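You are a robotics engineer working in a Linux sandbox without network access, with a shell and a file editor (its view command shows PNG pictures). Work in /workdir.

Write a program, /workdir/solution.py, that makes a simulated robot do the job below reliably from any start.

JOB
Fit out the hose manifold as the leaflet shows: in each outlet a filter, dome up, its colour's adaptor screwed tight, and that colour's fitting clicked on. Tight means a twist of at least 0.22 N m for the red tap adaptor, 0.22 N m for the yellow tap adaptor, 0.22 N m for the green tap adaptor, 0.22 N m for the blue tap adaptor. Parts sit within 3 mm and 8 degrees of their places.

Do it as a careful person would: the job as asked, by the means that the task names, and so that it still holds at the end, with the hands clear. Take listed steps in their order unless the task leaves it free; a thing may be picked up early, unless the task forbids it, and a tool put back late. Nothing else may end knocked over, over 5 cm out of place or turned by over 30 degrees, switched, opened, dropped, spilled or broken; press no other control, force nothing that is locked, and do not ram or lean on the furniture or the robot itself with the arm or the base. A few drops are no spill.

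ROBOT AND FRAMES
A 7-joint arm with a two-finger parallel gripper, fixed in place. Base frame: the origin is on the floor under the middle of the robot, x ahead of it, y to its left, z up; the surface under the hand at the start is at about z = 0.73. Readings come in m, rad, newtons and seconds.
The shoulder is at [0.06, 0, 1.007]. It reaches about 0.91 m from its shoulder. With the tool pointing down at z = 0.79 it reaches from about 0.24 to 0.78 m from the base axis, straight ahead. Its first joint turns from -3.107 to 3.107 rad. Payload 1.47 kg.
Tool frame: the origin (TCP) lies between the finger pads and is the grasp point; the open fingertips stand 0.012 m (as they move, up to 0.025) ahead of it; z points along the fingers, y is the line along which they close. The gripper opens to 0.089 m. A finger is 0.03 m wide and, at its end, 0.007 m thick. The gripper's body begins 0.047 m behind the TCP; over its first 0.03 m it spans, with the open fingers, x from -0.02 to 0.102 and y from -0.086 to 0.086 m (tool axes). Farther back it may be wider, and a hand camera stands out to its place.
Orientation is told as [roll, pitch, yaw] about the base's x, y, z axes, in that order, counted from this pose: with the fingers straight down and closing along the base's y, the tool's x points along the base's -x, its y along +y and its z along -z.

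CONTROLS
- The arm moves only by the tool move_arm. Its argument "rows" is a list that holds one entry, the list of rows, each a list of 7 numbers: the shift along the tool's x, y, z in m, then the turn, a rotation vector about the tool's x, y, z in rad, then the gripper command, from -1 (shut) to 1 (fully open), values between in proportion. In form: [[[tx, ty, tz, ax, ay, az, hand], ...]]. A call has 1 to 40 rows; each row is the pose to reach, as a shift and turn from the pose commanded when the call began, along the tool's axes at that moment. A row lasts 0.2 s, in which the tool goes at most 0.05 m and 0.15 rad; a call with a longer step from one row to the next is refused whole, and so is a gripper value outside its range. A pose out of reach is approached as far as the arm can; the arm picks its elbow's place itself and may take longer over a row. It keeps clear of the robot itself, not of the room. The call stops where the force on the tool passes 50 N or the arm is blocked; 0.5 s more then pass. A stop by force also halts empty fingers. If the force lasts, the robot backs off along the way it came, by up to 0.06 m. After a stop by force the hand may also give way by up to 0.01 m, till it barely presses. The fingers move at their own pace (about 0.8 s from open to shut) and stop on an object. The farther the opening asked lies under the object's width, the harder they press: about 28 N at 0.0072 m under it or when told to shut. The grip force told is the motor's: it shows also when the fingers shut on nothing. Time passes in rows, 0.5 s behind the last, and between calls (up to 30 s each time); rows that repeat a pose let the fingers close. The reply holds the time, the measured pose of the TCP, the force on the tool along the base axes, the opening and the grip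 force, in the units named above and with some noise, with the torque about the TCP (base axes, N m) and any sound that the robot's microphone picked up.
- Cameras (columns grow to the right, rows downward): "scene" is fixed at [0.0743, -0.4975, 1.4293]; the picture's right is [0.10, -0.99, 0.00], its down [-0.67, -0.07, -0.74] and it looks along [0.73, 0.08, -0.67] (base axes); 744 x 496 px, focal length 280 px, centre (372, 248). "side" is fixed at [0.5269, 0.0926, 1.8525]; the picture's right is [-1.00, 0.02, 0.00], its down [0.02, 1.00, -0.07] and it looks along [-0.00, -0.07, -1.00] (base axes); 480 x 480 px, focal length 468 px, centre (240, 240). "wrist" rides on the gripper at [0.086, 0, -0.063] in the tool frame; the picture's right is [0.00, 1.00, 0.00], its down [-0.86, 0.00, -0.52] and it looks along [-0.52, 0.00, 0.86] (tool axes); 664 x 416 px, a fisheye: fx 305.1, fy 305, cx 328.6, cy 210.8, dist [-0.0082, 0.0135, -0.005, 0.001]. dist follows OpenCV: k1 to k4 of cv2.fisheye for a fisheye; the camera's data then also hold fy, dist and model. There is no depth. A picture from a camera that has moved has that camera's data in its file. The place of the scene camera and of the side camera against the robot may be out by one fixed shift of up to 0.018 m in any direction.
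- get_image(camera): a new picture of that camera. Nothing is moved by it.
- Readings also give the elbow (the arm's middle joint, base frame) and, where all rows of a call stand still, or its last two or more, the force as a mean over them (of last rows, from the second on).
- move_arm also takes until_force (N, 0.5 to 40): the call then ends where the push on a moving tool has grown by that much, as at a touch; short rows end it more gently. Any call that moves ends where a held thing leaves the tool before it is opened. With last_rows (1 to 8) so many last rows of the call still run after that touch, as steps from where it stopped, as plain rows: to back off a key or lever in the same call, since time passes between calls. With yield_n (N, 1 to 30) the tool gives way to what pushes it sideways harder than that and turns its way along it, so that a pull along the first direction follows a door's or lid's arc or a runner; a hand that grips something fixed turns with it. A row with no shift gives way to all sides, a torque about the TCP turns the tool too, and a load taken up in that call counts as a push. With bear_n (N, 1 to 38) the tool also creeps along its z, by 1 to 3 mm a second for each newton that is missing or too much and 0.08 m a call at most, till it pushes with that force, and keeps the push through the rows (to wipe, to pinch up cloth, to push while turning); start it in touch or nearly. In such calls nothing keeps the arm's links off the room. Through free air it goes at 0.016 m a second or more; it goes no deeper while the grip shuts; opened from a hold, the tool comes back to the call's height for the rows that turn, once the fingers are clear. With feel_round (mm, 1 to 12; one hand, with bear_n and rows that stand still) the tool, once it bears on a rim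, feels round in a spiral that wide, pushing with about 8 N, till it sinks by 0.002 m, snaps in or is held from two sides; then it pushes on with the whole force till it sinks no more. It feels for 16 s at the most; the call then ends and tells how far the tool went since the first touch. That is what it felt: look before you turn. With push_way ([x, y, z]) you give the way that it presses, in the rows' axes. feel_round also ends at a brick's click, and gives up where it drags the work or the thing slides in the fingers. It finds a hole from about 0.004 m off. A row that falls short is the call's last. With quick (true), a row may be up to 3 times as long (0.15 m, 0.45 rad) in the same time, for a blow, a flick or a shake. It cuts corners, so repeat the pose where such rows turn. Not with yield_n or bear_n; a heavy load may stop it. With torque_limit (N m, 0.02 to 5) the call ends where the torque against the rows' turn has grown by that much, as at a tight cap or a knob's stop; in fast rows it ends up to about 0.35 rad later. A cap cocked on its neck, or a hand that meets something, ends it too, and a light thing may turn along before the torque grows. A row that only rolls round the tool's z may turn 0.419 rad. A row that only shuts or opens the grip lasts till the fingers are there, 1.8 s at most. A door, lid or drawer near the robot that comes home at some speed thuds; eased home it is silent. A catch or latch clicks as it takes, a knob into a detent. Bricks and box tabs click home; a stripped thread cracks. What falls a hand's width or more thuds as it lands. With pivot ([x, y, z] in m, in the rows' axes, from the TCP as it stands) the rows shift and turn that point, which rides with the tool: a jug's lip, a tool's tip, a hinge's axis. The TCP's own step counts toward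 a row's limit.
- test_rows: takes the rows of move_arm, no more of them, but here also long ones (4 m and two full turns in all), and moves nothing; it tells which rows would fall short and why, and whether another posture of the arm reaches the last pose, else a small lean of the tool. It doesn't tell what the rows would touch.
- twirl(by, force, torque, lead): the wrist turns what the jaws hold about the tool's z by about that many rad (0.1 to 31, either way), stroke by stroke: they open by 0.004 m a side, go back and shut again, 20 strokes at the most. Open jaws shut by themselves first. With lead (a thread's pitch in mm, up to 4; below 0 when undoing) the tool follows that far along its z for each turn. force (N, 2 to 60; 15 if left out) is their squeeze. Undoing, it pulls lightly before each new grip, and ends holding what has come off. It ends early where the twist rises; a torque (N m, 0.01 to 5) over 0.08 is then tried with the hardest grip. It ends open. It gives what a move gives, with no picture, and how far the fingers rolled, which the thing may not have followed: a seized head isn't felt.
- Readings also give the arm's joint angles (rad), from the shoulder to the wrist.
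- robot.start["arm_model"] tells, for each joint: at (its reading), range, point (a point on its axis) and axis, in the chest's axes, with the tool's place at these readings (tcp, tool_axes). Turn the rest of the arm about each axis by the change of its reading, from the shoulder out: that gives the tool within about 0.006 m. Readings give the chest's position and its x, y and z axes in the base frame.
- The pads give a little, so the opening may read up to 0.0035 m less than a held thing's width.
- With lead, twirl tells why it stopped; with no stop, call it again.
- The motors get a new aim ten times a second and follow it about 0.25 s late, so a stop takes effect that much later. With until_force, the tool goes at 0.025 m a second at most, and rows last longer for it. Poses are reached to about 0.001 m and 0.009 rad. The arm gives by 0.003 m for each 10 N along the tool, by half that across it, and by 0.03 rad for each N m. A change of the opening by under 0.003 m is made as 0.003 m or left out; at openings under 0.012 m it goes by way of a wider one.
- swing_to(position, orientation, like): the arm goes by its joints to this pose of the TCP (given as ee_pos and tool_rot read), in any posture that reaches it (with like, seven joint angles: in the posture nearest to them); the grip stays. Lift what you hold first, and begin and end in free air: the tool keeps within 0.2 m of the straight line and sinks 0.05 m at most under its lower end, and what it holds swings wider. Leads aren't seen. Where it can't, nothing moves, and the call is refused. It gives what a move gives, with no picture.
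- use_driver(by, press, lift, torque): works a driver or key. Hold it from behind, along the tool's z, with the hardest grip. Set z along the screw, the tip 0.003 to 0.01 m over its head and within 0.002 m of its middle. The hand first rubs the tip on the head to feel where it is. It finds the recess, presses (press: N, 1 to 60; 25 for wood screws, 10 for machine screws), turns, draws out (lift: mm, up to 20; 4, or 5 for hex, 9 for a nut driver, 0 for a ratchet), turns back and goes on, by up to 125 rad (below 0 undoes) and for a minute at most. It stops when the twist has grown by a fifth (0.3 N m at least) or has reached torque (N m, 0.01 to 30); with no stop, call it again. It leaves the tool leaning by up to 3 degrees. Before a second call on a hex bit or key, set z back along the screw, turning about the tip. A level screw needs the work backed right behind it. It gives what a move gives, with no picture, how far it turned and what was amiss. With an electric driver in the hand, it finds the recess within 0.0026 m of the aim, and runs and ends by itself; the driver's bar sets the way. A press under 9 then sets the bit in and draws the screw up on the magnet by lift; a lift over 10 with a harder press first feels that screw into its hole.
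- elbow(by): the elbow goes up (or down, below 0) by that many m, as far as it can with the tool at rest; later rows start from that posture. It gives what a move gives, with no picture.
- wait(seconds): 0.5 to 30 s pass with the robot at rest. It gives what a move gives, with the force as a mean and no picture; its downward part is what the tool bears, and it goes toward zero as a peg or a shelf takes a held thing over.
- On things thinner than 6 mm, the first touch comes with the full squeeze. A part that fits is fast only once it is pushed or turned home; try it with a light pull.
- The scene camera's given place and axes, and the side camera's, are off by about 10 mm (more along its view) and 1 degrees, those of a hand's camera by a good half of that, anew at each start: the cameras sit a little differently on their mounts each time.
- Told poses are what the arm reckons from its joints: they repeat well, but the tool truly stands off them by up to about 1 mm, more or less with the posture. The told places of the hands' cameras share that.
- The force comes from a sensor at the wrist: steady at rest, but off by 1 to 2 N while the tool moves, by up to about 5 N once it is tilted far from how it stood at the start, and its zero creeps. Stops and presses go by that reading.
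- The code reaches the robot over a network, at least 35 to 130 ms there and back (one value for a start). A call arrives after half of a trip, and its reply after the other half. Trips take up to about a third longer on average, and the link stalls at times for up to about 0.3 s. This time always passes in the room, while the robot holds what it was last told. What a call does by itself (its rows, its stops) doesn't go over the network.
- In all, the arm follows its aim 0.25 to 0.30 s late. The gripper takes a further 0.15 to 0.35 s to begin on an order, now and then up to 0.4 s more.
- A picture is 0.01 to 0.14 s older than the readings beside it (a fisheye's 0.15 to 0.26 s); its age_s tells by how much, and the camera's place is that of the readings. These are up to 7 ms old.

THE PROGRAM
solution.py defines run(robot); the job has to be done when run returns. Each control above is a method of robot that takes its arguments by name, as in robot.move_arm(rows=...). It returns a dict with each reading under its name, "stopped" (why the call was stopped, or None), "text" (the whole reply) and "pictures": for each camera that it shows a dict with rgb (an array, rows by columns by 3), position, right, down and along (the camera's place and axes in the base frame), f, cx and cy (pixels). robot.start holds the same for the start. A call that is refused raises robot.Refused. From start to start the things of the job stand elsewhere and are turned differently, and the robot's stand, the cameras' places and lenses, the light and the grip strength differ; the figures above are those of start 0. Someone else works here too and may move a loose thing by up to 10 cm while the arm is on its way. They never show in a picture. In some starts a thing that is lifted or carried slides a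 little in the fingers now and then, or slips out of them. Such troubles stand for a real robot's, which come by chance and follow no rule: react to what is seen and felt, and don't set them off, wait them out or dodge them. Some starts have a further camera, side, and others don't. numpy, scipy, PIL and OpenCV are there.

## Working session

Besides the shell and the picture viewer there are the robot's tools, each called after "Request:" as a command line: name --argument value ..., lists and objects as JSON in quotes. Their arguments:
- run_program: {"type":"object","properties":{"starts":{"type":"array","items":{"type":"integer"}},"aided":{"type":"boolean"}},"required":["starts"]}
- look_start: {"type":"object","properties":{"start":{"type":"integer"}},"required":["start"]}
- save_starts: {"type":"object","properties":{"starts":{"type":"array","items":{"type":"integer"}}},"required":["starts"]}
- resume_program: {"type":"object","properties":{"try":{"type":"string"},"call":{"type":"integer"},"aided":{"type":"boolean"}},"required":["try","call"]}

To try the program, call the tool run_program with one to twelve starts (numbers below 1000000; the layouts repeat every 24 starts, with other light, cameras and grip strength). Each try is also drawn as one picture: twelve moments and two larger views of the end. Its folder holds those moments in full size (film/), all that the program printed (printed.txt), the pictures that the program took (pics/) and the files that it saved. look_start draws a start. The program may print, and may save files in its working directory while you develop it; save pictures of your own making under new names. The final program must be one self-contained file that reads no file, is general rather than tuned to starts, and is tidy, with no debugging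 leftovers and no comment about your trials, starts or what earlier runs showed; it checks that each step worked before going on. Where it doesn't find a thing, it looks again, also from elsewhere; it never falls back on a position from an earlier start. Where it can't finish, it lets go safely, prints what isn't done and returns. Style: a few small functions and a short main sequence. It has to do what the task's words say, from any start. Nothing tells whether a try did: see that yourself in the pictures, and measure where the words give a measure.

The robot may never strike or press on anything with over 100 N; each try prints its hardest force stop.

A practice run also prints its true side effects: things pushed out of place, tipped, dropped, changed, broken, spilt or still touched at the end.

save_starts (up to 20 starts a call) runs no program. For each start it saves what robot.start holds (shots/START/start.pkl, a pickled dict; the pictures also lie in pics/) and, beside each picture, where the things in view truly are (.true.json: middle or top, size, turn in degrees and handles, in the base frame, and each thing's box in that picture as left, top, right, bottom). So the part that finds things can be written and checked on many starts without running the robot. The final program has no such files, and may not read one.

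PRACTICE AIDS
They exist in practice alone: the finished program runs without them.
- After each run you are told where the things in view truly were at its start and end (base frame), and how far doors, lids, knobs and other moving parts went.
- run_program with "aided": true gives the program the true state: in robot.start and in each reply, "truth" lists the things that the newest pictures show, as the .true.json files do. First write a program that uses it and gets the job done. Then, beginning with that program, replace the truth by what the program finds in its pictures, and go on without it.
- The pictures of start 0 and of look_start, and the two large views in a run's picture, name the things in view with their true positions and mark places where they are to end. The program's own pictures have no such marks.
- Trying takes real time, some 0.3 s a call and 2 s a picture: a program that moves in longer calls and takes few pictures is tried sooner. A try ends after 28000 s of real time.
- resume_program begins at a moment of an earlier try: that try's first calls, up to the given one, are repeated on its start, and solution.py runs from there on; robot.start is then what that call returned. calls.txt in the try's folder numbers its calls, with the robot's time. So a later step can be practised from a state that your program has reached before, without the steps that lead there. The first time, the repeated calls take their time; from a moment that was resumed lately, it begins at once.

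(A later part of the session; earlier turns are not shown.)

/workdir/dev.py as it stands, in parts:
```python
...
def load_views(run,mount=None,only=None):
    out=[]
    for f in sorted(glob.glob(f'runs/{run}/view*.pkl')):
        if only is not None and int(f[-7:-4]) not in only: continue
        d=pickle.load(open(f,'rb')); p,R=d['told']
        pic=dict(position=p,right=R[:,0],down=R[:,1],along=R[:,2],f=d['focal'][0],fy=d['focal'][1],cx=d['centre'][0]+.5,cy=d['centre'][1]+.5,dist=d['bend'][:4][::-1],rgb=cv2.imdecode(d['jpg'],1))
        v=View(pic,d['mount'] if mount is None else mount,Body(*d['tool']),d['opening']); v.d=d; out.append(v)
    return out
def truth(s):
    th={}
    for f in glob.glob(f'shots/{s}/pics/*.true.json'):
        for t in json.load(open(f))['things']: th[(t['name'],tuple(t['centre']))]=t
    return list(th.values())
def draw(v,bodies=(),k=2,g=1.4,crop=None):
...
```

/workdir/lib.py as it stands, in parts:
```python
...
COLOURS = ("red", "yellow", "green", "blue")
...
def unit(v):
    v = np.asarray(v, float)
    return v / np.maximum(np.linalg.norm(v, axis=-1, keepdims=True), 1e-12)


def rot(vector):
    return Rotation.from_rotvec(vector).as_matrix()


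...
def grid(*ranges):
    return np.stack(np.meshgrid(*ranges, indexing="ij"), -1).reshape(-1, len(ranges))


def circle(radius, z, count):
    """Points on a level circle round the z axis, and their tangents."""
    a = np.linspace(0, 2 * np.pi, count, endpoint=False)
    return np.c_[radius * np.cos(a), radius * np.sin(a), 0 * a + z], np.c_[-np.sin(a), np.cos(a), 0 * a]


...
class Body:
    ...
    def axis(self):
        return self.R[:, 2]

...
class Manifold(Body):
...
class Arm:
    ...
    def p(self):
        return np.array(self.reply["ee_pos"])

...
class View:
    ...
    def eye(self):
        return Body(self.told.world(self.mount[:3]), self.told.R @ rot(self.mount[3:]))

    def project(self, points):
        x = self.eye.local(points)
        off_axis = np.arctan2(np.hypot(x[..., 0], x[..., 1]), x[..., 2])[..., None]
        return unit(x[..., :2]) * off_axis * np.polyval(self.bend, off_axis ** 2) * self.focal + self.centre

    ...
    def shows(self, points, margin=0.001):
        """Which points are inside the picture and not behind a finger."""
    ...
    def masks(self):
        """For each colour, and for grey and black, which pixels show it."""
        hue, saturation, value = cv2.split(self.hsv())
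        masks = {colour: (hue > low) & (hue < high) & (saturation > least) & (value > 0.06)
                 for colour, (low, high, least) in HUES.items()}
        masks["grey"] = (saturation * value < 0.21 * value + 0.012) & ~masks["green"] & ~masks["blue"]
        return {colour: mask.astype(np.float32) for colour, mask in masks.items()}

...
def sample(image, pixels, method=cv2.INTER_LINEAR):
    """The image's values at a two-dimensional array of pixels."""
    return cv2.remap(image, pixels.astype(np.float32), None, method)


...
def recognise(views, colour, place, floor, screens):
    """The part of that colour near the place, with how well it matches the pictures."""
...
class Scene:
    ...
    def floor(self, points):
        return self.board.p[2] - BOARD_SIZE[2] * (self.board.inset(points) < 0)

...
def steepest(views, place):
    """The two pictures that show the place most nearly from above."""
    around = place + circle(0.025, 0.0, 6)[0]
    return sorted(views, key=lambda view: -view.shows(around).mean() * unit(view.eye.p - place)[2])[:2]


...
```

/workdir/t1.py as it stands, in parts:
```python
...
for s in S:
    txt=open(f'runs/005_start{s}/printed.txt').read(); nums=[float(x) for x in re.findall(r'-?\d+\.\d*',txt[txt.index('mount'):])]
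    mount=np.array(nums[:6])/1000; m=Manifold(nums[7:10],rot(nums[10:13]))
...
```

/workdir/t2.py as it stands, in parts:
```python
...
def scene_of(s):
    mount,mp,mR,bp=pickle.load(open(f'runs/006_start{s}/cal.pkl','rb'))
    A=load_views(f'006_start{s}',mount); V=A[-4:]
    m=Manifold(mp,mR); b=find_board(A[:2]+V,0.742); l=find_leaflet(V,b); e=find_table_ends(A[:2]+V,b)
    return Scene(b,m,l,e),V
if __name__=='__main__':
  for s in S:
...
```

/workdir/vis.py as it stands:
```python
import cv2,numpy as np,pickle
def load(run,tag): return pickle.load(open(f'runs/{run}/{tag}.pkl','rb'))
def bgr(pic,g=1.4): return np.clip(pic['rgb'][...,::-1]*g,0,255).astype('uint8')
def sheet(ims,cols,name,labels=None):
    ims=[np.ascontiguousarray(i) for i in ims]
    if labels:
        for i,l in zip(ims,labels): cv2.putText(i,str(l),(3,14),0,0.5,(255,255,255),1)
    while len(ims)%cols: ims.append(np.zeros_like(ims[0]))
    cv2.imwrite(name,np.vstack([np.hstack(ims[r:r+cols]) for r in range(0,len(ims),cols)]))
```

View /workdir/v/a.png

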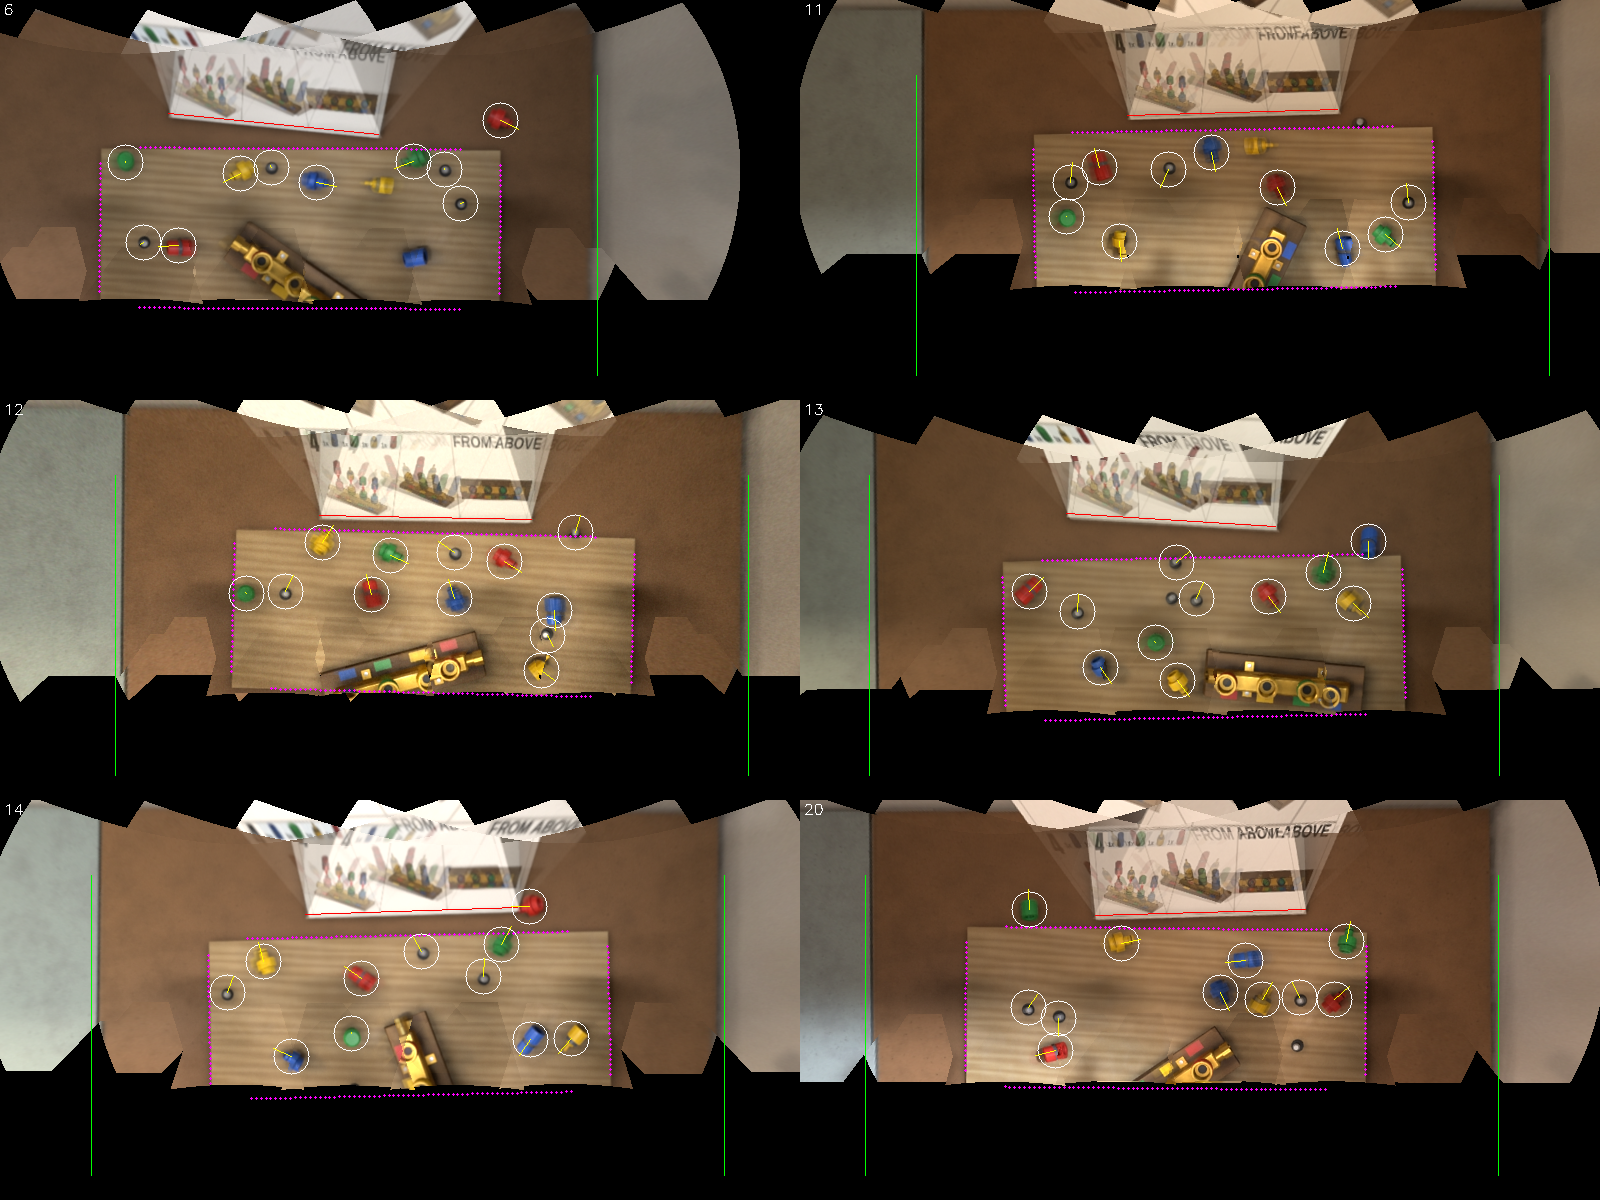

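```bash
cd /workdir && cat > t3.py <<'EOF'
from t2 import *
ims=[];labels=[]
for s,name,near in [(6,'reducer',None),(6,'blue hose',None),(11,'reducer',None),(11,'filter',(0.79,-0.32)),(12,'reducer',None),(13,'filter',(0.655,0.06)),(20,'filter',(0.56,-0.2)),(12,'filter',(0.663,0.228)),(12,'end stop',None),(13,'blue hose',None)]:
    sc,V=scene_of(s)
    T=[t for t in truth(s) if name in t['name']]
    t=T[0] if near is None else min(T,key=lambda t:np.hypot(*(np.array(t['centre'][:2])-near)))
    c=np.array(t['centre']); col='grey' if name=='filter' else t['name'].split()[0]
    vs=steepest(V,c); sco,p=recognise(vs,col,c,sc.floor(c),[sc.manifold,sc.leaflet]); print(s,t['name'],c,round(sco,2),p,p.p,p.axis.round(2))
    for v in vs:
        im=draw(v,[],k=4,crop=(c,200)); m=v.masks()
        mm=np.dstack([m['grey']*255,m[col]*255,0*m[col]]).astype('uint8'); mm=cv2.resize(mm,None,fx=4,fy=4,interpolation=0)
        u=(v.project(c)+.5)*4; ims+=[im,cv2.getRectSubPix(mm,(200,200),(float(u[0]),float(u[1])))]; labels+=[s,'']
sheet(ims,8,'v/a.png',labels)
EOF
python3 t3.py
```

```text
6 yellow drip reducer [0.679 0.047 0.758] 0.73 yellow reducer [0.6803 0.0466 0.7559] [ 0.13  0.99 -0.  ]
6 blue hose coupler [ 0.538 -0.028  0.758] 0.69 blue adaptor [ 0.5334 -0.0346  0.737 ] [ 0.24 -0.34  0.91]
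11 yellow drip reducer [ 0.756 -0.121  0.758] 0.8 yellow reducer [ 0.7562 -0.1211  0.758 ] [ 0.05 -1.   -0.01]
11 filter washer [ 0.809 -0.319  0.737] 0.33 filter [ 0.8066 -0.3186  0.7399] [ 0.98 -0.09  0.19]
12 yellow drip reducer [ 0.526 -0.282  0.758] 0.56 yellow adaptor [ 0.5134 -0.278   0.7474] [-0.14  0.39  0.91]
13 filter washer [0.654 0.058 0.749] 0.69 filter [0.6513 0.0591 0.744 ] [-0.64  0.39  0.66]
20 filter washer [ 0.56  -0.193  0.749] 0.53 filter [ 0.5632 -0.1915  0.742 ] [ 0.72  0.47 -0.5 ]
12 filter washer [0.663 0.229 0.749] 0.72 filter [0.6672 0.2282 0.7415] [ 0.79 -0.37 -0.49]
12 green end stop [0.662 0.306 0.758] 0.92 green end stop [0.6638 0.3072 0.7537] [ 0.04  0.03 -1.  ]
13 blue hose coupler [ 0.76  -0.338  0.752] 0.69 blue adaptor [ 0.7667 -0.3371  0.7552] [-0.81  0.01  0.59]
```

View /workdir/v/a.png

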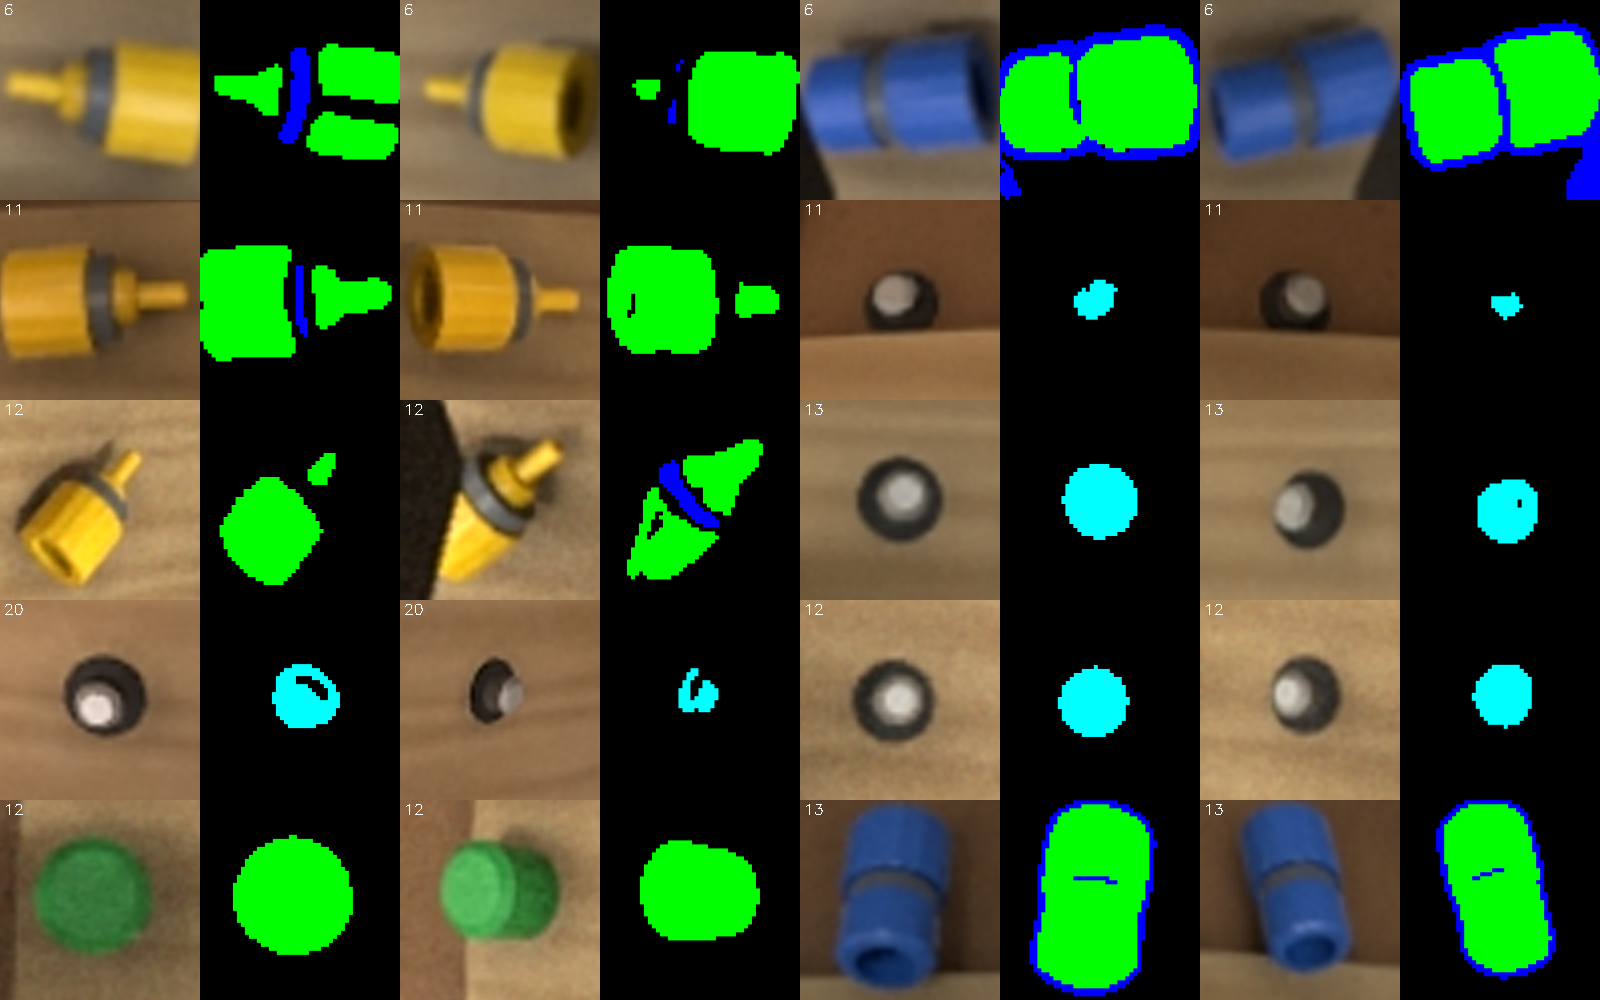

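```bash
cd /workdir && cat > t4.py <<'EOF'
from dev import *
def cal(s):
    try:
        mount,mp,mR,bp=pickle.load(open(f'runs/006_start{s}/cal.pkl','rb')); A=load_views(f'006_start{s}',mount); return A[-4:]+A[:2],Manifold(mp,mR),A
    except FileNotFoundError:
        txt=open(f'runs/005_start{s}/printed.txt').read(); nums=[float(x) for x in re.findall(r'-?\d+\.\d*',txt[txt.index('mount'):])]
        A=load_views(f'005_start{s}',np.array(nums[:6])/1000); return A[:4],Manifold(nums[7:10],rot(nums[10:13])),A
def hsv(c):
    h=cv2.cvtColor(np.float32(c)[None,None]/255,cv2.COLOR_RGB2HSV)[0,0]; return f'{(h[0]+60)%360-60:4.0f} {h[1]:.2f} {h[2]:.2f}'
def med(V,P):
    out=[]
    for v in V:
        ok=v.shows(P)&(unit(v.eye.p-P)[:,2]>0.85)
        if ok.any(): out.append(sample(v.rgb.astype('float32'),v.project(P[ok])[None])[0])
    return np.median(np.vstack(out),0) if out else np.ones(3)
if __name__=='__main__':
  for s in [1,3,5,6,7,11,12,13,14,20,21,22]:
    V,m,A=cal(s); T=truth(s); b=[t for t in T if 'board' in t['name']][0]['centre']
    B=med(V,grid(b[0]+np.linspace(-.13,.13,20),b[1]+np.linspace(-.36,.36,40),[0.742]))
    g=np.array([1.0,0.80,0.57])/B*B.mean()/0.79
    tab=med(V,grid(b[0]+np.linspace(-.1,.1,20),b[1]+np.r_[np.linspace(-.52,-.44,10),np.linspace(.44,.52,10)],[0.73]))
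    F=np.array([t['centre'] for t in T if 'filter' in t['name']])
    dome=med(V,F+[0,0,0.0075]); ring=med(V,(F[:,None]+circle(0.010,-0.005,8)[0]).reshape(-1,3))
    row=[hsv(B),'|',hsv(tab*g),'| dome',hsv(dome*g),'| ring',hsv(ring*g)]
    for c in COLOURS:
        P=np.array([t['centre'] for t in T if t['name'].startswith(c) and 'adaptor' in t['name']])
        row+=['|',hsv(med(V,(P[:,None]+circle(0.005,0.012,8)[0]).reshape(-1,3))*g)]
    print(f'{s:2d}',*row)
EOF
python3 t4.py
```

```text
 1   34 0.40 0.45 |   27 0.50 0.29 | dome   23 0.02 0.48 | ring   27 0.23 0.19 |    2 0.73 0.51 |   44 0.75 0.86 |  129 0.51 0.45 |  222 0.59 0.47
 3   36 0.40 0.41 |   26 0.50 0.30 | dome   36 0.05 0.49 | ring   32 0.21 0.14 |    4 0.74 0.49 |   43 0.82 0.70 |  128 0.60 0.33 |  221 0.67 0.42
 5   33 0.43 0.41 |   26 0.51 0.29 | dome   24 0.08 0.42 | ring   28 0.22 0.13 |    4 0.78 0.42 |   44 0.81 0.68 |  128 0.57 0.37 |  221 0.70 0.43Traceback (most recent call last):
  File "/workdir/t4.py", line 18, in <module>
    V,m,A=cal(s); T=truth(s); b=[t for t in T if 'board' in t['name']][0]['centre']
                                ~~~~~~~~~~~~~~~~~~~~~~~~~~~~~~~~~~~~~~^^^
IndexError: list index out of range
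```

```bash
cd /workdir && sed -i "s/b=\[t for t in T if 'board' in t\['name'\]\]\[0\]\['centre'\]/b=find_board(V,0.742).p/" t4.py && python3 t4.py 2>&1 | grep -v Warn
```

```text
 1   34 0.40 0.44 |   27 0.51 0.30 | dome   25 0.03 0.48 | ring   27 0.23 0.19 |    2 0.73 0.51 |   44 0.75 0.86 |  129 0.51 0.45 |  222 0.59 0.47
 3   37 0.40 0.41 |   26 0.51 0.30 | dome   32 0.04 0.49 | ring   31 0.21 0.14 |    4 0.74 0.49 |   43 0.82 0.70 |  128 0.60 0.33 |  221 0.67 0.42
 5   33 0.42 0.41 |   26 0.51 0.29 | dome   25 0.08 0.42 | ring   28 0.22 0.13 |    4 0.78 0.42 |   44 0.81 0.68 |  128 0.57 0.37 |  221 0.70 0.43
 6   34 0.36 0.37 |   26 0.53 0.25 | dome   31 0.08 0.42 | ring   30 0.28 0.16 |    3 0.76 0.43 |   42 0.75 0.68 |  124 0.49 0.37 |  221 0.63 0.45
 7   38 0.44 0.27 |   24 0.57 0.17 | dome    4 0.06 0.32 | ring   44 0.22 0.12 |    5 0.83 0.28 |   45 0.79 0.50 |  127 0.58 0.19 |  221 0.73 0.21
11   32 0.49 0.36 |   26 0.55 0.23 | dome    5 0.02 0.31 | ring   27 0.29 0.09 |    3 0.68 0.38 |   47 0.80 0.67 |  134 0.60 0.43 |  220 0.65 0.33
12   33 0.44 0.51 |   27 0.49 0.31 | dome   33 0.08 0.56 | ring   38 0.25 0.19 |    3 0.68 0.59 |   45 0.87 0.76 |  123 0.48 0.46 |  221 0.65 0.52
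13   34 0.45 0.39 |   27 0.53 0.23 | dome   27 0.07 0.47 | ring   24 0.26 0.17 |    3 0.68 0.51 |   44 0.78 0.63 |  129 0.60 0.33 |  222 0.60 0.48
14   33 0.40 0.48 |   27 0.47 0.34 | dome   30 0.08 0.50 | ring   37 0.26 0.23 |    4 0.79 0.67 |   45 0.84 0.78 |  128 0.56 0.43 |  222 0.58 0.53
20   30 0.47 0.40 |   27 0.51 0.24 | dome  222 0.06 0.46 | ring   25 0.19 0.13 |    4 0.80 0.37 |   42 0.79 0.57 |  127 0.60 0.35 |  218 0.55 0.28
21   38 0.42 0.36 |   25 0.50 0.24 | dome   21 0.08 0.30 | ring   30 0.38 0.15 |    5 0.68 0.39 |   45 0.79 0.67 |  126 0.54 0.22 |  220 0.69 0.31
22   34 0.39 0.48 |   25 0.53 0.34 | dome   25 0.08 0.67 | ring   26 0.21 0.21 |    4 0.76 0.55 |   42 0.85 0.66 |  119 0.52 0.37 |  223 0.62 0.31
```

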